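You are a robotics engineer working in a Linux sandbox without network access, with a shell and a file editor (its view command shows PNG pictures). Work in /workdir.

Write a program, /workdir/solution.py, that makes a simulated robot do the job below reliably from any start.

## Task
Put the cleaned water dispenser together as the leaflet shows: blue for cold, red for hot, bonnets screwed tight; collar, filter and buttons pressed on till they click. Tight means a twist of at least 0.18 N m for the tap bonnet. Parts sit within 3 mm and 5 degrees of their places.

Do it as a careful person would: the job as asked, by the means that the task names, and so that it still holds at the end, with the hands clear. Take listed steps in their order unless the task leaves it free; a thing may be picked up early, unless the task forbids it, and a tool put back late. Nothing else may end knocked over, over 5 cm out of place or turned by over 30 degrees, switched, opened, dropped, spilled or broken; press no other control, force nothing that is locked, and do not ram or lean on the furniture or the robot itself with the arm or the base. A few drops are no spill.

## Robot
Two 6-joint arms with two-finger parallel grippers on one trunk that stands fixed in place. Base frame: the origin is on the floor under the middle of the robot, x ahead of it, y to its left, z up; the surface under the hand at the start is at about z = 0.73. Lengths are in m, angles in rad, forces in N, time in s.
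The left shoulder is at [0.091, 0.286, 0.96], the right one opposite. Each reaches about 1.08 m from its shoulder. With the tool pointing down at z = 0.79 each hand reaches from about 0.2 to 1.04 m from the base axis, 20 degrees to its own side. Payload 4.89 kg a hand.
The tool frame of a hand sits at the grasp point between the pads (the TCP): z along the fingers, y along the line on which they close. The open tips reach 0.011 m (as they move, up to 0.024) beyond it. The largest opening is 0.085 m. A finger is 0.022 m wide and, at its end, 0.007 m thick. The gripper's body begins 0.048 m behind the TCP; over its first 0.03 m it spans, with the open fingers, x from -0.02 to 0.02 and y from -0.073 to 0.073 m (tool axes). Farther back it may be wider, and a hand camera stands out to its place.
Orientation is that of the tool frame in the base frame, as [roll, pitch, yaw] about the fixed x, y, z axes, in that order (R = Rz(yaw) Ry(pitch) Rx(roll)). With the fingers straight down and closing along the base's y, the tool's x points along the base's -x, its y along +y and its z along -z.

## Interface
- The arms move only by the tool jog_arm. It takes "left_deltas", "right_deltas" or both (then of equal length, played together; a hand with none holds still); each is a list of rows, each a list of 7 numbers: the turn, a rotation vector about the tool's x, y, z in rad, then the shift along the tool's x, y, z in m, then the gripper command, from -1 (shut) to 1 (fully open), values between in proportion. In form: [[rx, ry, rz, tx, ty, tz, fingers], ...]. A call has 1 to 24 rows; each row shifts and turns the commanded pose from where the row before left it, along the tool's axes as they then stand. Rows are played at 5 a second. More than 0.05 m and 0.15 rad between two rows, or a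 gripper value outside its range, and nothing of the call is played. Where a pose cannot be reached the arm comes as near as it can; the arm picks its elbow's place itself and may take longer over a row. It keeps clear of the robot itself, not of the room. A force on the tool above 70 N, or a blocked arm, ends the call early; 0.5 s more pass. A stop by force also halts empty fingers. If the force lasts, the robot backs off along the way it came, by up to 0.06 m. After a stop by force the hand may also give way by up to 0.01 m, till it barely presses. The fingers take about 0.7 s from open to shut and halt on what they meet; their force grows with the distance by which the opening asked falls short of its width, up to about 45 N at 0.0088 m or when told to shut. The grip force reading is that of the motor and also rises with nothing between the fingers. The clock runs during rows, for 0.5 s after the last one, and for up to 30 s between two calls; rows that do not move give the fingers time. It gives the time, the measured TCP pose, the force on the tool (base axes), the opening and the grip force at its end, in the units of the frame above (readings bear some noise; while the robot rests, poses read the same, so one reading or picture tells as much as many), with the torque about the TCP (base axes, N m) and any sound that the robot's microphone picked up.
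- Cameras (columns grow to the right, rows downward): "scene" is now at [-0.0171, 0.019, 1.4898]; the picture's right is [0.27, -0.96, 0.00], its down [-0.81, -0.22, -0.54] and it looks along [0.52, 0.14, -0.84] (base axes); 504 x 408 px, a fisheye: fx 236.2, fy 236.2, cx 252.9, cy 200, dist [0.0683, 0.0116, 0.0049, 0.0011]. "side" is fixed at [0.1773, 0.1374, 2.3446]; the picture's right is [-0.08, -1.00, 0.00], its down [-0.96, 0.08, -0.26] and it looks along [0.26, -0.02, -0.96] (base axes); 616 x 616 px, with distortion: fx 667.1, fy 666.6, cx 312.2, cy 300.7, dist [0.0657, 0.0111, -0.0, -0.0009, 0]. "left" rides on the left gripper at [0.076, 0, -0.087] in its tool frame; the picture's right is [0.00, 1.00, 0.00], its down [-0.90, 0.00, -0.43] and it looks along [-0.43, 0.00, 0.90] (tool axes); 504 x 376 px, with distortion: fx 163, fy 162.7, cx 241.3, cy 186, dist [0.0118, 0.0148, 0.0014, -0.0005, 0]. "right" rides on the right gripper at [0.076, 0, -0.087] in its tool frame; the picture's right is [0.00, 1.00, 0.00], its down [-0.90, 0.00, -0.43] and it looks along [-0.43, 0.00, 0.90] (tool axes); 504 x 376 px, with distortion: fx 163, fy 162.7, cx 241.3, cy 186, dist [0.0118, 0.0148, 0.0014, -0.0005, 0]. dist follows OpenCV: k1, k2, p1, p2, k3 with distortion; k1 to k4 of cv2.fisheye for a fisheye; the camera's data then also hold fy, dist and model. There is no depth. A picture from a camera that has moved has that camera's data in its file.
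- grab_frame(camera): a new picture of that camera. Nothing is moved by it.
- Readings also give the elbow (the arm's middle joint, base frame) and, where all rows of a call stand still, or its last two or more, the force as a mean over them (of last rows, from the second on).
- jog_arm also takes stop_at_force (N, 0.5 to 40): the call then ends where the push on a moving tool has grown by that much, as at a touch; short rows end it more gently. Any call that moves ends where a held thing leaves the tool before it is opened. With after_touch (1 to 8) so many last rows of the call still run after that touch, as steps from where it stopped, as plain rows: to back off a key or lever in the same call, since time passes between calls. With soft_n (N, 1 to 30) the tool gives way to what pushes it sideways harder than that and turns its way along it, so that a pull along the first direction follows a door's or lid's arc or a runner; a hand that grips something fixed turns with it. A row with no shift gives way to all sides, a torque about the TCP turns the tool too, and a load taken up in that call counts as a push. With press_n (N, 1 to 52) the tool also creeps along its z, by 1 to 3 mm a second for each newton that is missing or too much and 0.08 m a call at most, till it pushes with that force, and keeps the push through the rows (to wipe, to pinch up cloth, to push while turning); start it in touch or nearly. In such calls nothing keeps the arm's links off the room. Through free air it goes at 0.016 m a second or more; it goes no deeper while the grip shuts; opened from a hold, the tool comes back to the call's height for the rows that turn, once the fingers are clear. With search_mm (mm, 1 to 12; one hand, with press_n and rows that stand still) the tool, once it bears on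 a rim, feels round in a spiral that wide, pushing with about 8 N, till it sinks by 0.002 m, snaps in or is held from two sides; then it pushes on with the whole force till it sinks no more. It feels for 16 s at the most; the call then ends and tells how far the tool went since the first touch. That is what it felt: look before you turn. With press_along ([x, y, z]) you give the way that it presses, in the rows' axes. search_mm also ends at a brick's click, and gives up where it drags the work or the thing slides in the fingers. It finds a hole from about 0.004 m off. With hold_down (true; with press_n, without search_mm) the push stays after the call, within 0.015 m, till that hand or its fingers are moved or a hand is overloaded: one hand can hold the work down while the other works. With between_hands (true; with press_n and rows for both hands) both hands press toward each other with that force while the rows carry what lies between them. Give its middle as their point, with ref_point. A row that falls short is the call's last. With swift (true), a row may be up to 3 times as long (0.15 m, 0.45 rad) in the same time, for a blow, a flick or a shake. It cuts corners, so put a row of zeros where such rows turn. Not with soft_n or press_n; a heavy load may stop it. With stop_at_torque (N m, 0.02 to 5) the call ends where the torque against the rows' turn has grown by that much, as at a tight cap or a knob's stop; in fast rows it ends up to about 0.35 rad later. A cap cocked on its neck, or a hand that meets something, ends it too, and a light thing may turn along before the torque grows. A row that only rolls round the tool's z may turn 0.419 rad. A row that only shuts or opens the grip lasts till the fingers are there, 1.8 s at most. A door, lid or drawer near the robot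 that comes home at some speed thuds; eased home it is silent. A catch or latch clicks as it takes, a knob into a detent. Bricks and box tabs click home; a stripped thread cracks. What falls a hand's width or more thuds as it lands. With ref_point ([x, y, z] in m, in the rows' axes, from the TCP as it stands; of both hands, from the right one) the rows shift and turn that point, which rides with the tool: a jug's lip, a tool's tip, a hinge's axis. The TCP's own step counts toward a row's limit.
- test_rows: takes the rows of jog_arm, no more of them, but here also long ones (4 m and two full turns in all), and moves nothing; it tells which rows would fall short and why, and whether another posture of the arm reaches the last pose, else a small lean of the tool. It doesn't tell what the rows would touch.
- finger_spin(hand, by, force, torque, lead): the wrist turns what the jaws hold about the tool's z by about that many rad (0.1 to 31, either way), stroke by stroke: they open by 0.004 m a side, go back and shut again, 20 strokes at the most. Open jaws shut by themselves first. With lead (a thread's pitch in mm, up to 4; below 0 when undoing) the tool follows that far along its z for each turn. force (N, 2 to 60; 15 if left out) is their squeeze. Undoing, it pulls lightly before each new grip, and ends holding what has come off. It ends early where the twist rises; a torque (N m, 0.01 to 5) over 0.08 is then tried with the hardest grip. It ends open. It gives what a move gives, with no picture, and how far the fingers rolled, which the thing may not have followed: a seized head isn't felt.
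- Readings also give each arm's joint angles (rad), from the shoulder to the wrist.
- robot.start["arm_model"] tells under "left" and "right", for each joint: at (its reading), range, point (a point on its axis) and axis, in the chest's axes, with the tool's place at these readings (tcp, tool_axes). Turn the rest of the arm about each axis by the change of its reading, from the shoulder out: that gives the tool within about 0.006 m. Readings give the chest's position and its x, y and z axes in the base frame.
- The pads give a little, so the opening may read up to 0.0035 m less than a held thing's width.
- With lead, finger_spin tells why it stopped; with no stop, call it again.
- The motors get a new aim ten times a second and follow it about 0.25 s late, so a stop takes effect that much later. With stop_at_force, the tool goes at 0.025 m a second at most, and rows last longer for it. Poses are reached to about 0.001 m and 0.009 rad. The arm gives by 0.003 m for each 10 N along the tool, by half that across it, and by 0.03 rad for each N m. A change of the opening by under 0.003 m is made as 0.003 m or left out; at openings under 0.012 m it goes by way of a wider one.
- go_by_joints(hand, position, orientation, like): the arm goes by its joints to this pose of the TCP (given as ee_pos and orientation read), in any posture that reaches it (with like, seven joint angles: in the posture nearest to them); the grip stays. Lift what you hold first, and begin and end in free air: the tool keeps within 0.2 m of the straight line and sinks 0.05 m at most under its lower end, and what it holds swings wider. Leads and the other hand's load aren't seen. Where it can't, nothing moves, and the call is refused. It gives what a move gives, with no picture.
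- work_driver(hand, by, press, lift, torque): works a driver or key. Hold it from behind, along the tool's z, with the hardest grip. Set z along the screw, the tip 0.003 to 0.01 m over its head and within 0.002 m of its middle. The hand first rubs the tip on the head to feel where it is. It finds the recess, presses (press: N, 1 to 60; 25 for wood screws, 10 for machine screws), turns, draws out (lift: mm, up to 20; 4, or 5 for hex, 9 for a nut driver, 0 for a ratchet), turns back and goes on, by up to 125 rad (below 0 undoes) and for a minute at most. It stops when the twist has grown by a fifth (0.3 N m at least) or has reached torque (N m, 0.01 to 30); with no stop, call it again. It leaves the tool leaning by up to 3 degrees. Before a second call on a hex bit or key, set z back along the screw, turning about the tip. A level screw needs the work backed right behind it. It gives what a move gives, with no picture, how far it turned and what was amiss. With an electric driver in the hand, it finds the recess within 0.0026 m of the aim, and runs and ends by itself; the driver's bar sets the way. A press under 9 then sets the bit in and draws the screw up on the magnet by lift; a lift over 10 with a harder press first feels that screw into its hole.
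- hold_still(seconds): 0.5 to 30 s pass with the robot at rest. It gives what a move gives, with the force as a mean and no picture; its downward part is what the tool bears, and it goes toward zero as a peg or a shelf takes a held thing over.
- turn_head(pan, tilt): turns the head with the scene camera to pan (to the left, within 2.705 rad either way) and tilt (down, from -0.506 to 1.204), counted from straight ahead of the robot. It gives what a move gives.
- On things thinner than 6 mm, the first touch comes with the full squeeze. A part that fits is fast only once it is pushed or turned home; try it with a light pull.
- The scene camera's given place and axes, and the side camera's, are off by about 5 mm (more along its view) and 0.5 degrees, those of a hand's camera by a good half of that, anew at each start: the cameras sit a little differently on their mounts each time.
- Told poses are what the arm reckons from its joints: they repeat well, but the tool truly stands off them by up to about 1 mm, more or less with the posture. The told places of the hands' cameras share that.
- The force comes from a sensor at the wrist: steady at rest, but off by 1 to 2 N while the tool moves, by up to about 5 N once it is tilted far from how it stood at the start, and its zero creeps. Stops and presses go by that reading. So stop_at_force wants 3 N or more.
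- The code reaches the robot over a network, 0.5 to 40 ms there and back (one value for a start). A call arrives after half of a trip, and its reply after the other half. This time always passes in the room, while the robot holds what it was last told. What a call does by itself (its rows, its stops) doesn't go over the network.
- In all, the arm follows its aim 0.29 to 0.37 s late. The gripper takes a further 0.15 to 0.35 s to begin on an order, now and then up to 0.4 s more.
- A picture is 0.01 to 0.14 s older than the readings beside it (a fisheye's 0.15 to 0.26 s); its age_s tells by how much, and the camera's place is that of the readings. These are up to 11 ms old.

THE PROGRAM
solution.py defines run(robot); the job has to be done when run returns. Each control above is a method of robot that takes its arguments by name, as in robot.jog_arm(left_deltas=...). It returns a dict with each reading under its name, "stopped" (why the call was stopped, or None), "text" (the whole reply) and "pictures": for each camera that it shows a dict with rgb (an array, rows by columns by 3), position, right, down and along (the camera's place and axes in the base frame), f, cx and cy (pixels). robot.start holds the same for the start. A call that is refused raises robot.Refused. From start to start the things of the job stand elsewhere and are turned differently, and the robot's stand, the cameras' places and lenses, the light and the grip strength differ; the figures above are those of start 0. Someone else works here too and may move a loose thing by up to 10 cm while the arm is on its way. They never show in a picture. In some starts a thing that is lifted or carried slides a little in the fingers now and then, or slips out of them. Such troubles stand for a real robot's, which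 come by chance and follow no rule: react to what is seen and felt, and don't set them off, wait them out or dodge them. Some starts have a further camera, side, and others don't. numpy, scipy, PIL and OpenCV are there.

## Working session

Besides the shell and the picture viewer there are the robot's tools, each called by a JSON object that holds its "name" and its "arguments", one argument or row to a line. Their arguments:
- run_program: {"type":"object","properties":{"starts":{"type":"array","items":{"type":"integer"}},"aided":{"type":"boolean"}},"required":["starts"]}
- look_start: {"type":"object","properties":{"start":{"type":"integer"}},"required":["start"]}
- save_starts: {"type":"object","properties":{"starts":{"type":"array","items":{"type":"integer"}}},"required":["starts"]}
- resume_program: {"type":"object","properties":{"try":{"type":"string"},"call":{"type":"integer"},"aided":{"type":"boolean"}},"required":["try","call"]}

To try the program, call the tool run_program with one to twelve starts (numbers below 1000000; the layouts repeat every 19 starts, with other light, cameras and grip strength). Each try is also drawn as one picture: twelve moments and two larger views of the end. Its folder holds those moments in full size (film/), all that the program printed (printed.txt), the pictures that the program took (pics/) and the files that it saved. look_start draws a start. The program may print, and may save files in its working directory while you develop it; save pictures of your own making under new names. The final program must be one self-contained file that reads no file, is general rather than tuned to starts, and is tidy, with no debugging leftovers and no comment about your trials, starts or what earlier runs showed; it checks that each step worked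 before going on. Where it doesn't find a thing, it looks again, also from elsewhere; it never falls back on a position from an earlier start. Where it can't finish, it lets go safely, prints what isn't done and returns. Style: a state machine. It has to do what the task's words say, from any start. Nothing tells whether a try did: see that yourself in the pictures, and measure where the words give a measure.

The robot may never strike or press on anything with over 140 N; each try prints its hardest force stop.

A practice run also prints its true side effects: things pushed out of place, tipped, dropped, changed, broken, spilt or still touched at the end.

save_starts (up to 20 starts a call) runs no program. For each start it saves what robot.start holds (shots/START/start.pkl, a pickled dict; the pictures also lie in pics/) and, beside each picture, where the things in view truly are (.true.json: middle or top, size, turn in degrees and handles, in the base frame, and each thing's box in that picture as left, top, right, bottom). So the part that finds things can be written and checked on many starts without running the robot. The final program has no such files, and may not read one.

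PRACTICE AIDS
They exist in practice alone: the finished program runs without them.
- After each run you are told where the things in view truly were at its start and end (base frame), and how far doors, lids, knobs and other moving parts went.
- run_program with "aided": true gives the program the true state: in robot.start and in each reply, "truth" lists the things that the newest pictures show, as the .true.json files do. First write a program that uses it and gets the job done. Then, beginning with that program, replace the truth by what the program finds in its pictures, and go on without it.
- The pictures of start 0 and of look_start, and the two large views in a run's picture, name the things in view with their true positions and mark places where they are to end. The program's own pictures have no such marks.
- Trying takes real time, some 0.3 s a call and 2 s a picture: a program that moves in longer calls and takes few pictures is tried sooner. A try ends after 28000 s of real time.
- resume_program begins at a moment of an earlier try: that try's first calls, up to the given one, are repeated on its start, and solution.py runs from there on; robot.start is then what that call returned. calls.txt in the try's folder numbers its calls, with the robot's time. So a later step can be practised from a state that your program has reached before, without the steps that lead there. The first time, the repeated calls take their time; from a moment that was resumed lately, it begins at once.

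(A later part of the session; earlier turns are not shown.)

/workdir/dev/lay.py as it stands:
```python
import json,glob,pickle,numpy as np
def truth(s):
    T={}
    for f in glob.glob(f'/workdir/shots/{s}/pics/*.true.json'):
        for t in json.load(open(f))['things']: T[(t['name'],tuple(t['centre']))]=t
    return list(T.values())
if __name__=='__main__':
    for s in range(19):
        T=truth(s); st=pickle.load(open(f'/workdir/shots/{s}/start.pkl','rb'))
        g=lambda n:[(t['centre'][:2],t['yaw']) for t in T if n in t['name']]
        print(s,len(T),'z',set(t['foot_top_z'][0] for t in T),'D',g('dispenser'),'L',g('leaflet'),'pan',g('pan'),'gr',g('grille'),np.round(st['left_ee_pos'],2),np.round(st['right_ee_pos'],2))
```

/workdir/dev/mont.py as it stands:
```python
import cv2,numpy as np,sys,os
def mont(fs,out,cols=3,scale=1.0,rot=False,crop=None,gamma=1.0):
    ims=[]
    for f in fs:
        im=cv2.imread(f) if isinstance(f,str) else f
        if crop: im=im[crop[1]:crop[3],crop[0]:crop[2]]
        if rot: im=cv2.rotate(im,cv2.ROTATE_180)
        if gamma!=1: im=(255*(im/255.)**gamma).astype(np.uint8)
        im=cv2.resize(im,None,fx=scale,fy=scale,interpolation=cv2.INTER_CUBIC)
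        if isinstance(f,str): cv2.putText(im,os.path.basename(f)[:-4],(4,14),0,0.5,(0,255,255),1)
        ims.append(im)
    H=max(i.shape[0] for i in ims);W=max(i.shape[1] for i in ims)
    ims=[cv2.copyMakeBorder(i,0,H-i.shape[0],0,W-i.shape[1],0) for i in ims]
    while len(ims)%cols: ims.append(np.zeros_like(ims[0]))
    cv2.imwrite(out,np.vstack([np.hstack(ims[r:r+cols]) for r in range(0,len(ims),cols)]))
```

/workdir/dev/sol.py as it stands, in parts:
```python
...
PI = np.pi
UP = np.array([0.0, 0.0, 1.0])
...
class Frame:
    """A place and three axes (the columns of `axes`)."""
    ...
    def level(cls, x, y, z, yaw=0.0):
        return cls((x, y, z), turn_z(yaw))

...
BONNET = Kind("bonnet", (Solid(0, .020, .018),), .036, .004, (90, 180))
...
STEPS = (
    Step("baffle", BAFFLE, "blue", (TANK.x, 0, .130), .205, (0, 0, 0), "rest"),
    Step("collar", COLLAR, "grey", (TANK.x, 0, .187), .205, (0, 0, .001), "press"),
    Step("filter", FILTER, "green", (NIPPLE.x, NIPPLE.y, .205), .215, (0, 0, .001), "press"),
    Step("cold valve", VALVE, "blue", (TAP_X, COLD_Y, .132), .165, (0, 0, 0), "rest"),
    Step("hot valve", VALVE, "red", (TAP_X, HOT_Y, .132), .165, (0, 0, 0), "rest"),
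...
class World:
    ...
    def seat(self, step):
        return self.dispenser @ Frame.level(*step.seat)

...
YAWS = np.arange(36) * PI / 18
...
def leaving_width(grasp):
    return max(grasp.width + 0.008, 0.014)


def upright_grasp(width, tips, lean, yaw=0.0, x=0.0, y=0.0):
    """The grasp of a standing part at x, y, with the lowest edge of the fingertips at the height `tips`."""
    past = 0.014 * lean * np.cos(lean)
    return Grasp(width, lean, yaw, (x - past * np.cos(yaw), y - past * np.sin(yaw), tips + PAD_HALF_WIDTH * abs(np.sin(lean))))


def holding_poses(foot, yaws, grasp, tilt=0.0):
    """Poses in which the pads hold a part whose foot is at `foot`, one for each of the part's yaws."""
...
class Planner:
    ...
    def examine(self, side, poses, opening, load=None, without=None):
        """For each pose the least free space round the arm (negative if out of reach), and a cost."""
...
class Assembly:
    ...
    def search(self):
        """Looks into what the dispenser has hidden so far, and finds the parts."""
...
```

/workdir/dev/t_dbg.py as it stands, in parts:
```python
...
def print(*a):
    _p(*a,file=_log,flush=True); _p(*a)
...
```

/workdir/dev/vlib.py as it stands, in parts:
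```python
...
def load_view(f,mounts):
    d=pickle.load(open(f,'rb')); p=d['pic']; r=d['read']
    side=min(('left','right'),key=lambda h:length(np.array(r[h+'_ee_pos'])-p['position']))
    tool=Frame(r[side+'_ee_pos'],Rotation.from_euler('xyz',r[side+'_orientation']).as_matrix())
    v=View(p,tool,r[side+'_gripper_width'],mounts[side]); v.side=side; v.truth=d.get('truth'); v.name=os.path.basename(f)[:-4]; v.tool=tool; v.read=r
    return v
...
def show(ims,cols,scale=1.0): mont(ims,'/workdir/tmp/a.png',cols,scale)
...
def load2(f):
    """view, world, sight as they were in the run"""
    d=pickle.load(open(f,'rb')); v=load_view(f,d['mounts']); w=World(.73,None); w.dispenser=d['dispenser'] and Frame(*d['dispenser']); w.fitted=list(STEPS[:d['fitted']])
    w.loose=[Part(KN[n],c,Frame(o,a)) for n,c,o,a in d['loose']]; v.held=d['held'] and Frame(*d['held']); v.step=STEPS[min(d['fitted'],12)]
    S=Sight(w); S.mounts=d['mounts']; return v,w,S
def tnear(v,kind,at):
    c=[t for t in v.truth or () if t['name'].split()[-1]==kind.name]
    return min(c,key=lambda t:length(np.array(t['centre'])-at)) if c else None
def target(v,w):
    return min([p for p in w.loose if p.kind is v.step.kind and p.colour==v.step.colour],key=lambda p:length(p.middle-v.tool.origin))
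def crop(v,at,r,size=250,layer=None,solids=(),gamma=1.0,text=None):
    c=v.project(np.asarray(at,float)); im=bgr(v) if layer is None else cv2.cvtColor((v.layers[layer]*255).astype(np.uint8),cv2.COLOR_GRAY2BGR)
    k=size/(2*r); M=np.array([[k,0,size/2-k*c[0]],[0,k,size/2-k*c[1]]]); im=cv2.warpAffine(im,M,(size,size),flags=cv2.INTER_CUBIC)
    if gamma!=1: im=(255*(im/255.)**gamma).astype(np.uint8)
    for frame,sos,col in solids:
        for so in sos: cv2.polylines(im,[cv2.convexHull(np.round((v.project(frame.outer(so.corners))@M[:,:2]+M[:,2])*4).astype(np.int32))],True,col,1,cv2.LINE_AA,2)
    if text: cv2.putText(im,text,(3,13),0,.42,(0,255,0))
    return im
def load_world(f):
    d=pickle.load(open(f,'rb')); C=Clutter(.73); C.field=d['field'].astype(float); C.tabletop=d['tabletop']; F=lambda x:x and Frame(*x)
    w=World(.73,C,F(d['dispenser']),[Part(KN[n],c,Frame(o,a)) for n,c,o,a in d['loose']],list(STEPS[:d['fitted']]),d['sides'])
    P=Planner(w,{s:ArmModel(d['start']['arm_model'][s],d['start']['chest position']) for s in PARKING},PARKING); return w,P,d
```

View /workdir/tmp/a.png

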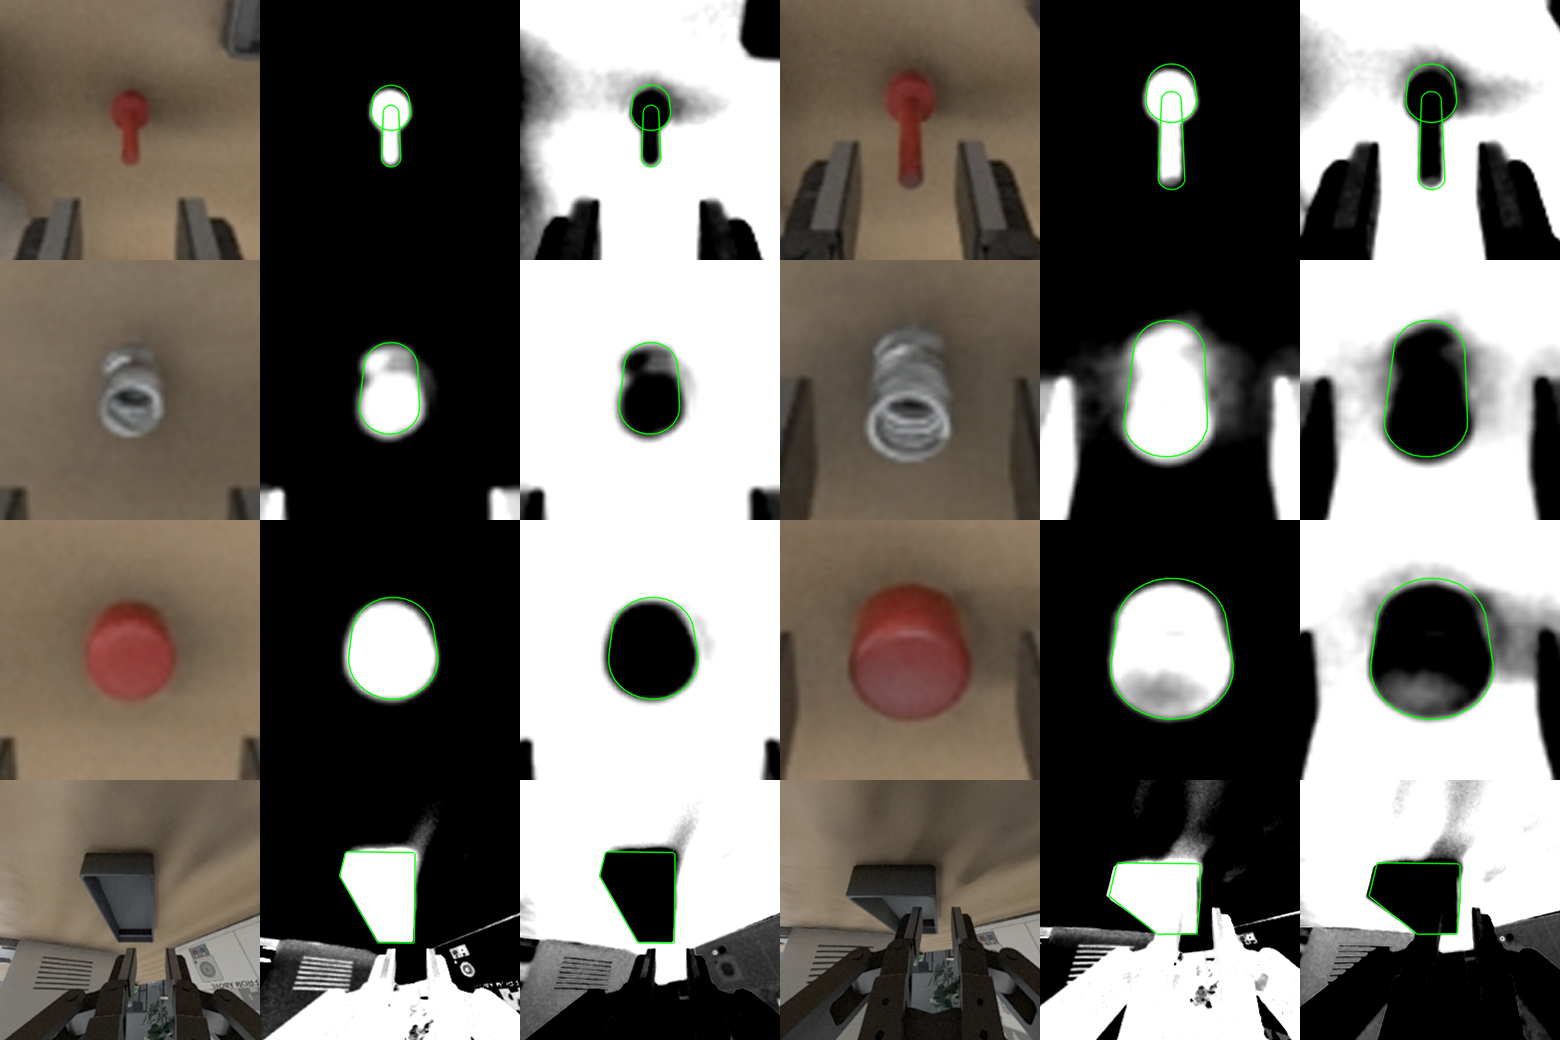

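```bash
cd /workdir/dev; ls ../runs/021_start3/*.pk; cat > m10.py <<'E'
from vlib import *
w,P,d=load_world(glob.glob('../runs/021_start3/world*search.pk')[0])
for s in range(19):
    t=[t for t in truth(s) if 'dispenser' in t['name']][0]; a=np.radians(t['yaw'])-PI/2; c=t['centre']; w.dispenser=Frame.level(c[0]-.045*np.cos(a),c[1]-.045*np.sin(a),0.73,a)
    if s not in (0,3,4,5,13): continue
    w.loose=[]; w.clutter.field[:]=1
    for k in (7,8):
        w.fitted=list(STEPS[:k]); print(s,STEPS[k].label,w.seat(STEPS[k]).origin)
        for side in P.arms:
            out=[]
            for lean in (-20,-10,0,10,20,30):
                g=upright_grasp(.036,.004,np.radians(lean)); poses=holding_poses(w.seat(STEPS[k]).origin-.002*UP,YAWS,g)
                free=P.examine(side,poses,leaving_width(BONNET))[0]
                out.append(f"{lean}:"+''.join('#' if f>=.003 else '+' if f>=0 else '.' if f>-1 else ' ' for f in free))
            print('  ',side[0],' '.join(out[:3])); print('    ',' '.join(out[3:]))
E
python m10.py
```

```text
../runs/021_start3/world_018_search.pk
0 cold bonnet [0.47 0.13 0.88]
   l -20:########+.....+#  ####+.....+####### -10:########+....+## ######+....+####### 0:######++...++### #######++...++#####
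     10:#####+....+##### #########+....+#### 20:####+.....+##### #########+.....+### 30:##+.......+##### #########+.......+#
   r -20:########+.....+##+####  ....+####### -10:########+....+########  ....+####### 0:######++...++#########  ++...++#####
     10:#####+....+###########  ##+....+#### 20:####+.....+########### ###+.....+### 30:##+.......+########### ###+.......+#
0 hot bonnet [0.47 0.06 0.88]
   l -20:########+.....+  ##+##+.....+####### -10:########+....+#  ######+....+####### 0:######++...++##  #######++...++#####
     10:#####+....+####  #########+....+#### 20:####+.....+####  #########+.....+### 30:##........+####  #########+.........
   r -20:########+.....+++##+#  .....+####### -10:########+....+#######  +....+####### 0:######++...++########  #++...++#####
     10:#####+....+##########  ###+....+#### 20:####+.....+########### ###+.....+### 30:##........+########### ###+.........
3 cold bonnet [ 0.88 -0.09  0.88]
   l -20:##                           ...+##+ -10:                                     0:                                    
     10:                                     20:           ...+  ###                 30:         ......  ###+               
   r -20:####+.....+#                 ...+##+ -10:#####+....+##               ...+#### 0:######++...++######  ###++...++#####
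     10:          ...+#####  ##+....+##      20:           ...+####  #+.....+#       30:           .....+##  .......+#      
3 hot bonnet [ 0.88 -0.01  0.88]
   l -20:#+##+                      .....+++# -10:###                         ...+#### 0:                                    
     10:          ...+## ####                20:         .....+# #####+              30:        +....... .##...             
   r -20:#+##+.....+                    .+++# -10:#####+....                      #### 0:                                    
     10:              ###### ##+....         20:             .+##### #+.....+        30:             .....#  .......+       
4 cold bonnet [0.93 0.07 0.88]
   l -20:####+                       ....+##+ -10:#                              +#### 0:                                    
     10:             +##  #                  20:          ....+#  ####+              30:         .......  ##+..             
   r -20:                                     -10:                                     0:                                    
     10:                                     20:                                     30:                 ### .....          
4 hot bonnet [0.93 0.14 0.88]
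   l -20:#+##+..                    .....+++# -10:#####+                      ...+#### 0:                                    
     10:          ...+### #####+             20:         .....+## ####+..            30:         ........ ##.....           
   r -20:                                     -10:                                     0:                                    
     10:                                     20:                                     30:                                    
5 cold bonnet [ 0.83 -0.14  0.88]
   l -20:###                        .....+##+ -10:                                     0:                                    
     10:                                     20:         .....+  ####                30:        +......  ###+.              
   r -20:####+.....+######       ##+.....+##+ -10:#####+....+######## ######+....+#### 0:######++...++###### ####++...++#####
     10:########+....+##### ###+....+####### 20:      ##+.....+#### ##+.....+######  30:        +.......+## +.......+####   
5 hot bonnet [ 0.83 -0.07  0.88]
   l -20:#+##+.                   #+.....+++# -10:#####                     +....+#### 0:                                    
     10:        +....+#  ######              20:       #+.....+  #####+.             30:       #+......  .##....            
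   r -20:#+##+.....+####            .....+++# -10:#####+....+########  #####+....+#### 0:######++...++######  ###++...++#####
     10:########+....+#####  ##+....+####### 20:         .....+####  #+.....+####    30:          ........#  .......+###    
13 cold bonnet [0.88 0.01 0.88]
   l -20:####+.                    +.....+##+ -10:#####                      ....+#### 0:                                    
     10:         ....+## ######              20:        +.....+# #####+.             30:        +.......  ##+...            
   r -20:####+.....                      +##+ -10:#####+...                         ## 0:                                    
     10:                #### ##+...          20:              +##### #+.....         30:              ..+### .......+       
13 hot bonnet [0.88 0.09 0.88]
   l -20:#+##+...                 #+.....+++# -10:#####+...               ##+....+#### 0:######++...++###  ######++...++#####
     10:      ##+....+##  #####+...          20:       #+.....+#  ####+...           30:       #+.......  ##......          
   r -20:#+##+...                           # -10:                                     0:                                    
     10:                                     20:                 ###  +...           30:                ..##  ......        
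```

```bash
cd /workdir/dev; python -c "
from vlib import *
ims=[]
for f in sorted(glob.glob(f'../runs/021_start0/*grasp_button.pkl'))[::2]+sorted(glob.glob(f'../runs/021_start0/*grasp_bonnet.pkl'))[1::2]+glob.glob(f'../runs/021_start0/*grasp_filter.pkl')[:1]:
    v,w,S=load2(f); p=target(v,w); t=tnear(v,p.kind,p.middle)
    ims+=[crop(v,t['centre'],24,220,gamma=.7,text=v.name[:3]+' tilt %d lean %d'%(t['tilt'],np.degrees(np.arctan2(v.tool.axes[2,0],-v.tool.axes[2,2]))))]
for f in glob.glob('../runs/01[89]*/*dropped_bonnet.pkl'):
    v=load_view(f,{'left':np.zeros(6),'right':np.zeros(6)})
    for t in v.truth:
        if 'bonnet' in t['name'] and t['tilt']>5: ims+=[crop(v,t['centre'],16,220,gamma=.7,text=' tilt %d'%t['tilt'])]
show(ims,6)
"
```

```text
(no output)
```

View /workdir/tmp/a.png

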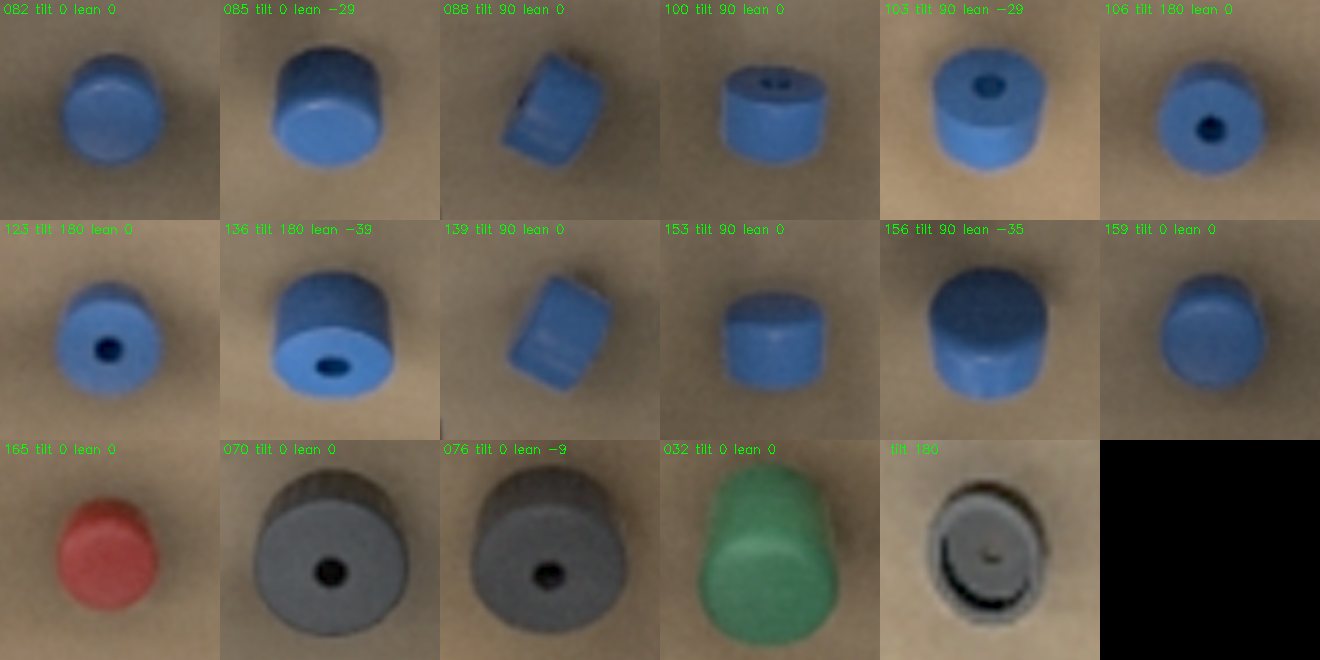

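```bash
cd /workdir; wc -l src/*.py dev/t_dbg.py dev/vlib.py; cat src/a_head.py src/b_shapes.py
```

```text
   30 src/a_head.py
  267 src/b_shapes.py
  131 src/c_arm.py
  336 src/d_plan.py
  124 src/e_motion.py
  170 src/f1_view.py
  217 src/f2_sight.py
  379 src/g_job.py
   61 dev/t_dbg.py
   41 dev/vlib.py
 1756 total
"""Assembles the desk water dispenser in the order of its leaflet.

The hand cameras find the dispenser, the parts and whatever else stands on the table. A model of
both arms is used to choose grasps and ways that touch nothing. A state machine then takes part
after part: look, pick, carry, align, insert, fasten, check. Units are m, rad, N and N m.
"""
import functools
import itertools
from collections import namedtuple
from dataclasses import dataclass, field

import cv2
import numpy as np
from scipy import ndimage
from scipy.spatial.transform import Rotation

PI = np.pi
UP = np.array([0.0, 0.0, 1.0])


class Trouble(Exception):
    """A step did not go as it should."""


class Slip(Trouble):
    """The held part has left the fingers."""


def DEBUG(*a, **k):
    pass


# ------------------------------------------------------------------------------------------------
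# Shapes of the things
# ------------------------------------------------------------------------------------------------

def wrap(angle):
    return (angle + PI) % (2 * PI) - PI


def turn(vector):
    return Rotation.from_rotvec(vector).as_matrix()


def turn_z(angle):
    c, s = np.cos(angle), np.sin(angle)
    return np.array([[c, -s, 0.0], [s, c, 0.0], [0.0, 0.0, 1.0]])


def length(vectors):
    return np.linalg.norm(vectors, axis=-1)


class Frame:
    """A place and three axes (the columns of `axes`)."""

    def __init__(self, origin, axes):
        self.origin, self.axes = np.array(origin, float), np.array(axes, float)

    @classmethod
    def level(cls, x, y, z, yaw=0.0):
        return cls((x, y, z), turn_z(yaw))

    @property
    def yaw(self):
        return np.arctan2(-self.axes[0, 1], self.axes[1, 1])

    @property
    def tilt(self):
        return np.arccos(np.clip(self.axes[2, 2], -1, 1))

    def outer(self, points):
        return np.asarray(points) @ self.axes.T + self.origin

    def inner(self, points):
        return (np.asarray(points) - self.origin) @ self.axes

    def inverse(self):
        return Frame(-self.origin @ self.axes, self.axes.T)

    def __matmul__(self, other):
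        return Frame(self.outer(other.origin), self.axes @ other.axes)


@dataclass(frozen=True)
class Solid:
    """An upright rounded box: a rectangle of half sides dx, dy about (x, y), widened by radius."""
    z0: float
    z1: float
    radius: float
    dx: float = 0.0
    dy: float = 0.0
    x: float = 0.0
    y: float = 0.0
    taper: float = 0.0

    def distance(self, points):
        u = np.abs(points[:, 0] - self.x) - self.dx
        v = np.abs(points[:, 1] - self.y) - self.dy
        side = np.hypot(np.maximum(u, 0), np.maximum(v, 0)) + np.minimum(np.maximum(u, v), 0) - self.radius
        lid = np.maximum(self.z0 - points[:, 2], points[:, 2] - self.z1)
        return np.hypot(np.maximum(side, 0), np.maximum(lid, 0)) + np.minimum(np.maximum(side, lid), 0)

    def corners(self):
        """Points round the bottom and top rims; the solid is their convex hull."""
        angle = (np.arange(32) + 0.5) * PI / 16
        way = np.c_[np.cos(angle), np.sin(angle)]
        core = np.sign(way) * (self.dx, self.dy) + (self.x, self.y)
        return np.vstack([np.c_[core + way * radius, np.full(32, z)]
                          for radius, z in ((self.radius - self.taper, self.z0), (self.radius, self.z1))])


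@dataclass(frozen=True)
class Kind:
    """A sort of part, standing on its foot. The fingers take it `width` wide, their tips at `tips`.

    Once it has fallen over, it rests at one of the `tilts` (in degrees).
    """
    name: str
    solids: tuple
    width: float
    tips: float
    tilts: tuple = ()
    oblong: bool = False

    @property
    def height(self):
        return max(s.z1 for s in self.solids)

    @property
    def radius(self):
        return max(np.hypot(s.dx, s.dy) + s.radius for s in self.solids)

    def resting(self, x, y, table, yaw=0.0, tilt=0.0):
        """The frame of the part as it rests on the table with its middle over x, y."""
        axes = turn_z(yaw) @ turn((0, tilt, 0))
        lowest = min((solid.corners @ axes[2]).min() for solid in self.solids)
        return Frame((*((x, y) - axes[:2, 2] * self.height / 2), table - lowest), axes)


BAFFLE = Kind("baffle", (Solid(0, .031, .013), Solid(.031, .034, .05), Solid(.034, .052, .007)), .014, .037, (40, 157))
COLLAR = Kind("collar", (Solid(0, .018, .0515, taper=.0065), Solid(.018, .03, .062), Solid(.03, .056, .010)),
              .020, .034)
FILTER = Kind("filter", (Solid(0, .026, .012),), .024, .007, (90, 180))
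VALVE = Kind("valve", (Solid(0, .012, .009), Solid(.012, .058, .0035)), .007, .040, (97,))
SPRING = Kind("spring", (Solid(0, .024, .007),), .014, .012, (90,))
BONNET = Kind("bonnet", (Solid(0, .020, .018),), .036, .004, (90, 180))
BUTTON = Kind("button", (Solid(0, .016, .012),), .024, .003, (90, 180))
PAN = Kind("pan", (Solid(0, .024, .003, .026, .072),), .058, .008, oblong=True)
GRILLE = Kind("grille", (Solid(0, .009, .0005, .0245, .07), Solid(.009, .023, .007)), .014, .011, oblong=True)

# The dispenser's frame lies on the table under the middle of its body, x toward the taps.
BODY = Solid(0, .205, .017, .078, .078)
TANK = Solid(.125, .4, .052, x=-.002)
NIPPLE = Solid(.205, .215, .005, x=.070, y=.072)
TAP_X, COLD_Y, HOT_Y, TAP_TOP = .145, -.035, .035, .165
LEDGE = Solid(0, .004, 0, .045, .081, x=.14)
FITTINGS = (NIPPLE, LEDGE, Solid(0, .02, 0, .01, .081, x=.1055),
            *(Solid(0, .02, 0, .0405, .0025, x=.1355, y=y) for y in (-.0785, .0785)),
            *(solid for y in (COLD_Y, HOT_Y) for solid in (
                Solid(.125, TAP_TOP, .0135, x=TAP_X, y=y), Solid(.105, .125, .008, x=TAP_X, y=y),
                Solid(.128, .150, 0, .02, .010, x=.115, y=y))))

# A step puts a part's foot at `seat` in the dispenser's frame. On its way down, the foot can first meet
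# something at the height `meet`. The way down ends at `short` from the seat, and `fastening` does the rest.
Step = namedtuple("Step", "label kind colour seat meet short fastening")
STEPS = (
    Step("baffle", BAFFLE, "blue", (TANK.x, 0, .130), .205, (0, 0, 0), "rest"),
    Step("collar", COLLAR, "grey", (TANK.x, 0, .187), .205, (0, 0, .001), "press"),
    Step("filter", FILTER, "green", (NIPPLE.x, NIPPLE.y, .205), .215, (0, 0, .001), "press"),
    Step("cold valve", VALVE, "blue", (TAP_X, COLD_Y, .132), .165, (0, 0, 0), "rest"),
    Step("hot valve", VALVE, "red", (TAP_X, HOT_Y, .132), .165, (0, 0, 0), "rest"),
    Step("cold spring", SPRING, "grey", (TAP_X, COLD_Y, .146), .190, (0, 0, .009), "rest"),
    Step("hot spring", SPRING, "grey", (TAP_X, HOT_Y, .146), .190, (0, 0, .009), "rest"),
    Step("cold bonnet", BONNET, "dark", (TAP_X, COLD_Y, .1545), .190, (0, 0, .0045), "screw"),
    Step("hot bonnet", BONNET, "dark", (TAP_X, HOT_Y, .1545), .190, (0, 0, .0045), "screw"),
    Step("cold button", BUTTON, "blue", (TAP_X, COLD_Y, .181), .190, (0, 0, .001), "press"),
    Step("hot button", BUTTON, "red", (TAP_X, HOT_Y, .181), .190, (0, 0, .001), "press"),
    Step("drip pan", PAN, "dark", (TAP_X, 0, .004), .020, (.008, 0, 0), "slide"),
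    Step("grille", GRILLE, "grey", (TAP_X, 0, .019), .028, (.014, 0, .009), "nudge"),
)


def standoff(step):
    """How far above the place of release a part is lined up."""
    return step.meet + 0.008 - step.seat[2] - step.short[2]


@dataclass(eq=False)
class Part:
    """A loose part, with the frame of its foot."""
    kind: Kind
    colour: str
    frame: Frame
    score: float = 1.0

    @property
    def middle(self):
        return self.frame.outer((0, 0, self.kind.height / 2))

    @property
    def has_heading(self):
        """Whether it matters how the part is turned on the table."""
        return self.kind.oblong or np.sin(self.frame.tilt) > 0.1


def dispenser_distance(points):
    """Distance of points, given in the dispenser's frame, from the bare dispenser."""
    distance = np.maximum(BODY.distance(points), -TANK.distance(points))
    front = points[:, 0] > 0.02
    near = points[front]
    distance[front] = np.min([distance[front]] + [solid.distance(near) for solid in FITTINGS], axis=0)
    return distance


class Clutter:
    """Whatever else may stand on the table, as a grid of distances."""
    CELL = 0.01
    SHAPE = (120, 190, 42)
    TALLEST = 0.27

    def __init__(self, table):
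        """Till it has been looked at, all the space over the table counts as taken."""
        self.corner = np.array([0.1, -0.95, table]) + self.CELL / 2
        self.cells = np.moveaxis(np.indices(self.SHAPE), 0, -1) * self.CELL + self.corner
        self.low = self.cells[..., 2] < table + self.TALLEST
        self.fill(self.low & (self.cells[..., 0] > 0.32), self.cells[..., 0, 0] > 0.32)

    def fill(self, occupied, tabletop):
        occupied[-1, -1, 0] = True
        self.field = (ndimage.distance_transform_edt(~occupied) - 0.5) * self.CELL
        self.tabletop = ndimage.distance_transform_edt(tabletop) * self.CELL

    def distance(self, points):
        return ndimage.map_coordinates(self.field, ((points - self.corner) / self.CELL).T, order=1, mode="nearest")

    def inland(self, xy):
        """How far within the table's edge these places lie."""
        cells = (np.atleast_2d(xy)[:, :2] - self.corner[:2]) / self.CELL
        return ndimage.map_coordinates(self.tabletop, cells.T, order=1, mode="nearest")


@dataclass
class World:
    """All that is known of the table and the things on it."""
    table: float
    clutter: Clutter
    dispenser: Frame = None
    loose: list = field(default_factory=list)
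    fitted: list = field(default_factory=list)
    sides: tuple = (-0.6, 0.6)

    def seat(self, step):
        return self.dispenser @ Frame.level(*step.seat)

    def release(self, step):
        return self.seat(step) @ Frame.level(*step.short)

    def bodies(self, without=None):
        """Kind and frame of each part, loose or fitted."""
        return ([(part.kind, part.frame) for part in self.loose if part is not without]
                + [(step.kind, self.seat(step)) for step in self.fitted])

    def from_things(self, points, without=None, horizon=0.0):
        """Distance of the points from the dispenser and the parts; exact up to `horizon`."""
        distance = np.ones(len(points))

        def nearby(frame, extent):
            offset = points - frame.origin
            return np.flatnonzero(np.einsum("ij,ij->i", offset, offset) < (extent + horizon) ** 2)

        if self.dispenser:
            i = nearby(self.dispenser, 0.25)
            distance[i] = dispenser_distance(self.dispenser.inner(points[i]))
        for kind, frame in self.bodies(without):
            i = nearby(frame, np.hypot(kind.radius, kind.height))
            local = frame.inner(points[i])
            for solid in kind.solids if len(i) else ():
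                distance[i] = np.minimum(distance[i], solid.distance(local))
        return distance

    def gaps(self, points, radii, without=None, horizon=0.06):
        """Free space round each of the spheres, up to `horizon`."""
        gap = np.minimum(points[:, 2] - self.table, np.minimum(points[:, 1] - self.sides[0], self.sides[1] - points[:, 1]))
        gap = np.minimum(gap - radii, horizon)
        low = np.flatnonzero(points[:, 2] - radii < self.table + Clutter.TALLEST + horizon)
        points, radii = points[low], radii[low]
        gap[low] = np.minimum(gap[low], np.minimum(self.clutter.distance(points),
                                                   self.from_things(points, without, radii + horizon)) - radii)
        return gap

    def in_line_of_sight(self, eye, points, without=None):
        way = (eye - points) / length(eye - points)[:, None]
        steps = np.minimum(0.004 * 1.32 ** np.arange(17), length(eye - points)[:, None])
        along = points[:, None] + steps[..., None] * way[:, None]
        return self.from_things(along.reshape(-1, 3), without).reshape(steps.shape).min(1, initial=1) > -0.0003
```

```bash
cd /workdir; cat src/g_job.py
```

```text
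# ------------------------------------------------------------------------------------------------
# The job
# ------------------------------------------------------------------------------------------------

PARKING = {"left": np.array([0.40, 0.40, 1.22, 0, 0]), "right": np.array([0.40, -0.40, 1.22, 0, 0])}
TABLE = 0.73
HOVER = 0.06
LEAD = 0.0015 / (2 * PI)
TIGHT = 0.33
MOST_TROUBLES = 8


def survey_poses(side, attempt):
    """Poses from which a hand's camera sees its half of the table; other ones for each attempt."""
    out = 1 if side == "left" else -1
    dx, dy = ((0, 0), (-0.04, 0.1), (0.0, -0.08))[attempt % 3]
    tour = ((.36, .40, 0, -.15), (.60, .40, 0, 0), (.85, .40, -2.6, 0), (.80, .13, -2.6, 0), (.60, .13, 0, 0), (.36, .13, 0, -.15))
    return [np.array([x + dx, out * (y + dy), TABLE + 0.39, out * yaw, lean]) for x, y, yaw, lean in tour]


class Assembly:
    """The state machine. A state is a method that does its work and returns the next state.

    survey -> calibrate -> search -> choose -> approach -> grasp -> carry -> align -> insert
           -> rest, press, screw, slide or nudge -> check -> choose ... -> finish
    A part that must change hands, or be stood up, goes carry -> set_down -> choose.
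    Any trouble leads to recover, and from there to survey, or at last to give_up.
    """

    def __init__(self, robot):
        self.link = Link(robot)
        self.hands = {side: Hand(self.link, side) for side in PARKING}
        self.world = World(TABLE, Clutter(TABLE))
        self.planner = Planner(self.world, {side: hand.model for side, hand in self.hands.items()}, PARKING)
        self.sight = Sight(self.world)
        self.hand, self.views, self.calibrated = self.hands["left"], [], False
        self.part = self.plan = self.held = None
        self.troubles = self.quiet = 0

    def run(self):
        state = self.survey
        while state:
            try:
                DEBUG("state", state.__name__, job=self)
                state = state()
            except Trouble as trouble:
                print(f"{self.step.label}: {trouble}")
                self.held = None if isinstance(trouble, Slip) else self.held
                self.troubles += 1
                state = self.recover if self.troubles <= MOST_TROUBLES else self.give_up

    @property
    def step(self):
        return STEPS[min(len(self.world.fitted), len(STEPS) - 1)]

    @property
    def carried(self):
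        """The held part, where it is now."""
        return Part(self.part.kind, self.part.colour, self.hand.frame @ self.held)

    # Getting about and looking

    def way(self, hand, goal):
        load = part_spheres(self.part.kind, self.held) if self.held and hand is self.hand else None
        self.planner.resting = {side: other.pose for side, other in self.hands.items()}
        way = self.planner.route(hand.side, hand.pose, goal, hand.width, load, self.part if load is not None else None)
        self.planner.resting = dict(PARKING)
        DEBUG("no route", hand.side, hand.pose, goal, job=self) if not way else None
        return way if way and hand.can_follow(way) else None

    def travel(self, hand, goal):
        way = self.way(hand, goal)
        if not way:
            raise Trouble(f"no free way for the {hand.side} hand")
        hand.move(way)

    def take_turn(self, side):
        """Parks the other hand, so that this one has room."""
        for hand in self.hands.values():
            if hand.side != side and span(hand.pose, PARKING[hand.side]) > 0.02:
                self.hand = hand
                self.travel(hand, PARKING[hand.side])
        self.hand = self.hands.get(side, self.hand)

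    def look(self):
        hand = self.hand
        return View(hand.picture(), hand.frame, hand.width, self.sight.mounts[hand.side])

    def look_from(self, viewpoints):
        """A list with the view from the first of the viewpoints that can be reached."""
        for side, pose in viewpoints[:5]:
            self.take_turn(side)
            way = self.way(self.hand, pose)
            if way:
                self.hand.move(way)
                return [self.look()]
        return []

    # States that find out how things stand

    def survey(self):
        world, sight = self.world, self.sight
        self.views = [view for side in sorted(self.hands, key=lambda side: side != self.hand.side)
                      for pose in survey_poses(side, self.troubles) for view in self.look_from([(side, pose)])]
        if not (self.calibrated and sight.follow_dispenser(self.views)):
            sight.find_dispenser(self.views)
            if not sight.calibrate(self.views):
                raise Trouble("the dispenser is not in sight")
        sight.find_clutter(self.views)
        return self.search if self.calibrated else self.calibrate

    def calibrate(self):
        """Each camera looks at the dispenser from three sides, which tells how it sits on its hand."""
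        marks = self.world.dispenser.outer([(TAP_X, y, TAP_TOP + .005) for y in (COLD_Y, HOT_Y)]
                                           + [(x, y, BODY.z1 + .005) for x in (-.07, .09) for y in (-.09, .09)])
        for side in sorted(self.hands, key=lambda side: side != self.hand.side):
            for yaw in (-2.0, 0.0, 2.0):
                self.views += self.look_from(self.planner.viewpoints(marks, [side], yaw + np.array([-0.4, 0, 0.4])))
        self.calibrated = self.sight.calibrate(self.views)
        if not self.calibrated:
            raise Trouble("the pictures of the dispenser do not agree")
        return self.search

    def search(self):
        """Looks into what the dispenser has hidden so far, and finds the parts."""
        world, sight = self.world, self.sight
        for _ in range(3):
            hidden = sight.unseen(self.views)
            if len(hidden) >= 4:
                self.views += self.look_from(self.planner.viewpoints(hidden, self.hands))
        sight.find_parts(self.views)
        sight.find_clutter(self.views)
        return self.choose

    # States that take a part and carry it

    def choose(self):
        step = self.step
        parts = [part for part in self.world.loose if part.kind is step.kind and part.colour == step.colour]
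        if not parts:
            raise Trouble("the part is not in sight")
        for self.plan, self.part in self.planner.carries(step, parts):
            plan = self.plan
            load = part_spheres(step.kind, tool_frame(plan.pick).inverse() @ self.part.frame)
            if self.planner.route(plan.side, raised(plan.pick, HOVER), self.destination(), plan.grasp.width, load, self.part):
                self.take_turn(plan.side)
                if self.way(self.hand, raised(plan.pick, HOVER)):
                    return self.approach
        raise Trouble("no way to take the part")

    def destination(self):
        return raised(self.plan.place, 0.02 + (0 if self.plan.spot else standoff(self.step)))

    def approach(self):
        self.travel(self.hand, raised(self.plan.pick, HOVER))
        self.hand.open(taking_width(self.plan.grasp))
        return self.grasp

    def grasp(self):
        """Looks at the part from above and again from close by, following it, and shuts the fingers on it."""
        hand, part, grasp = self.hand, self.part, self.plan.grasp
        planned, pick = part.frame, self.plan.pick
        for height in (HOVER, 0.008):
            if height < HOVER:
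                hand.move([raised(pick, 0.02)], 0.012)
                hand.settle(raised(pick, height))
            view = self.look()
            if not self.sight.follow(view, part):
                raise Trouble("the part is no longer where it was")
            if any(self.sight.gone(view, other) for other in self.world.loose):
                raise Trouble("another part has been moved")
            if length(part.middle - planned.outer((0, 0, part.kind.height / 2))) > 0.008:
                hand.rise(HOVER - height)
                return self.choose
            moved = part.frame @ planned.inverse()
            pick = np.r_[moved.outer(self.plan.pick[:3]), self.plan.pick[3] + moved.yaw, self.plan.pick[4]]
        if hand.feel(pick[:3] - hand.pose[:3]):
            raise Trouble("the fingers met something")
        hand.shut()
        if abs(hand.width - grasp.width) > 0.002:
            raise Trouble(f"the fingers closed to {hand.width * 1000:.1f} mm")
        self.held = hand.frame.inverse() @ part.frame
        self.held.origin[1] = (tool_frame(pick).inverse() @ part.frame).origin[1]
        DEBUG("held", job=self)
        hand.rise(HOVER)
        return self.carry

    def carry(self):
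        self.travel(self.hand, self.destination())
        return self.set_down if self.plan.spot else self.align

    def set_down(self):
        hand, part, spot = self.hand, self.part, self.plan.spot
        hand.feel((spot.origin[2] - 0.003 - self.carried.frame.origin[2]) * UP)
        part.frame = part.kind.resting(*self.carried.middle[:2], self.world.table,
                                       self.carried.frame.yaw if part.kind.oblong else spot.yaw, spot.tilt)
        hand.open(leaving_width(self.plan.grasp) + 0.006)
        self.held = None
        if spot.tilt:
            hand.play(hand.shift(-0.04 * hand.frame.axes[:, 2]))
        hand.rise(HOVER)
        return self.choose

    # States that fit the part

    def let_go(self, height):
        self.hand.open(leaving_width(self.plan.grasp))
        self.held = None
        self.hand.rise(height)

    def align(self):
        step = self.step
        if not self.sight.follow_dispenser([self.look()], self.carried):
            raise Trouble("the dispenser is no longer where it was")
        place = self.world.release(step)
        pose = self.plan.place.copy()
        pose[3] += wrap(2 * (place.yaw - (tool_frame(pose) @ self.held).yaw)) / 2 * step.kind.oblong
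        pose[:3] = place.origin + standoff(step) * UP - tool_axes(pose) @ self.held.origin
        self.hand.settle(pose)
        DEBUG("aligned", job=self)
        return self.insert

    def height_left(self):
        return self.carried.frame.origin[2] - self.world.release(self.step).origin[2]

    def insert(self):
        hand, step = self.hand, self.step
        self.quiet = len(self.link.sounds)
        beyond = 0.0 if step.kind in (SPRING, GRILLE) else 0.002
        hand.feel(-(self.height_left() + beyond) * UP, stride=0.002)
        DEBUG("down", round(self.height_left() * 1e3, 1), hand.reading("force"))
        if self.height_left() > 0.002:
            hand.press(8, search_mm=3)
            hand.feel(-(self.height_left() + beyond) * UP, stride=0.002)
            DEBUG("searched", round(self.height_left() * 1e3, 1), hand.reading("force"))
        if self.height_left() > 0.002:
            raise Trouble(f"it stops {self.height_left() * 1000:.0f} mm too high")
        return getattr(self, step.fastening)

    def rest(self):
        self.let_go(standoff(self.step))
        return self.check

    def press(self):
        hand, step = self.hand, self.step
        hand.open(leaving_width(self.plan.grasp))
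        self.held = None
        if not self.snapped():
            touch = pressing_pose(self.world.release(step).origin + step.kind.height * UP, *hand.pose[3:])
            hand.rise(touch[2] + 0.012 - hand.pose[2])
            hand.shut()
            hand.settle(raised(touch, 0.005), 0.0006)
            hand.feel(-0.009 * UP, stride=0.002)
            for force in (15, 25, 35, 44, 52):
                hand.press(force)
                if self.snapped():
                    DEBUG("snap at", force)
                    break
            else:
                raise Trouble("it does not click")
        hand.rise(0.03)
        return self.check

    def snapped(self):
        return any("snap" in sound or "click" in sound for sound in self.link.sounds[self.quiet:])

    def screw(self):
        """Turns the bonnet down stroke by stroke, and goes on in small steps once it resists."""
        hand, grasp = self.hand, self.plan.grasp
        axis, start = self.carried.frame.origin, hand.pose[3]
        self.held = None
        circle = holding_poses(self.world.seat(self.step).origin - 0.002 * UP, start + YAWS, grasp)
        stroke = self.planner.stroke_room(hand.side, circle, self.part)[0] * YAWS[1]
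        turned, resists, idle = 0.0, False, self.twist(axis)
        while turned < 10 * PI:
            angles = np.linspace(0, stroke, int(stroke / (0.07 if resists else 0.1)) + 2)[1:]
            poses = raised(holding_poses(axis, start - angles, grasp), -LEAD * (turned + angles))
            rows = hand.rows([tool_frame(pose) for pose in poses])
            if resists:
                for row in rows:
                    hand.play([row] + hand.still(1))
                    if self.twist(axis) - idle > TIGHT:
                        break
                resists = self.twist(axis) - idle > 0.1
            elif turned < PI:
                resists = hand.press(4, rows + hand.still(1), stop_at_torque=0.15)
            else:
                resists = hand.play(rows + hand.still(1), stop_at_torque=0.15)
            twist, push, end = self.twist(axis), hand.reading("force"), hand.pose[3]
            turned += start - end
            hand.open(leaving_width(grasp))
            idle = self.twist(axis)
            if twist - idle > 0.8 * TIGHT:
                DEBUG("tight", round(twist - idle, 2), "after", round(turned, 1), "stroke", round(stroke, 1))
                hand.rise(0.04)
                return self.check
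            axis[:2] += 0.00008 * (push - hand.reading("force"))[:2]
            hand.move(list(raised(holding_poses(axis, np.linspace(end, start, 6), grasp), -LEAD * turned)))
            hand.shut()
        raise Trouble("the bonnet does not get tight")

    def twist(self, axis):
        """The torque on the tool about the upright line through `axis`."""
        hand = self.hand
        return (hand.reading("wrist_torque") + np.cross(hand.frame.origin - axis, hand.reading("force")))[2]

    def slide(self):
        front = self.world.dispenser.axes[:, 0]
        self.hand.play(self.hand.shift(0.0015 * UP))
        self.hand.feel(-(self.step.short[0] + 0.002) * front, stride=0.001)
        self.let_go(0.03)
        return self.check

    def nudge(self):
        step, front = self.step, self.world.dispenser.axes[:, 0]
        self.let_go(0.02)
        self.part.frame = self.world.release(step)
        travel = step.short[0] + 0.013
        contact = self.world.release(step).outer((0.03, 0, 0.002))
        self.world.loose.remove(self.part)
        options = self.planner.nudges(contact, travel)
        self.world.loose.append(self.part)
        for side, pose in options:
            self.take_turn(side)
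            self.hand.shut()
            self.travel(self.hand, raised(pose, 0.02))
            self.hand.move([pose], 0.006)
            self.hand.feel(-travel * front, stride=0.001)
            self.hand.play(self.hand.shift(0.01 * front))
            self.hand.rise(0.02)
            return self.check
        raise Trouble("no way to push it in")

    def check(self):
        DEBUG("done", job=self)
        self.world.loose.remove(self.part)
        self.world.fitted.append(self.step)
        self.troubles = 0
        return self.choose if len(self.world.fitted) < len(STEPS) else self.finish

    def finish(self):
        self.take_turn(None)
        print("The dispenser is put together.")

    # States after trouble

    def recover(self):
        """Puts back on the table what is still in the hand, gets clear, and looks at everything afresh."""
        hand = self.hand
        if self.held:
            tilt = round(np.degrees(self.part.frame.tilt))
            for self.plan in self.planner.moves(self.part, [self.plan[:4]], tilt):
                if self.way(hand, self.destination()):
                    self.carry()()
                    break
        elif hand.fingers == -1:
            hand.open(min(hand.width + 0.012, FULL_OPENING))
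        if self.held or not self.way(hand, PARKING[hand.side]):
            hand.feel(-0.02 * hand.frame.axes[:, 2], force=8)
            raise Trouble(f"the {hand.side} hand is hemmed in")
        self.travel(hand, PARKING[hand.side])
        return self.survey

    def give_up(self):
        """Lowers what is held till it rests on something, lets go, and parks the hands if they can get away."""
        try:
            if self.held:
                self.hand.feel((self.world.table - self.carried.frame.origin[2]) * UP)
                self.let_go(0.0)
            self.take_turn(None)
        except Trouble as trouble:
            print(trouble)
        print("Not done:", ", ".join(step.label for step in STEPS[len(self.world.fitted):]))


def run(robot):
    Assembly(robot).run()
```

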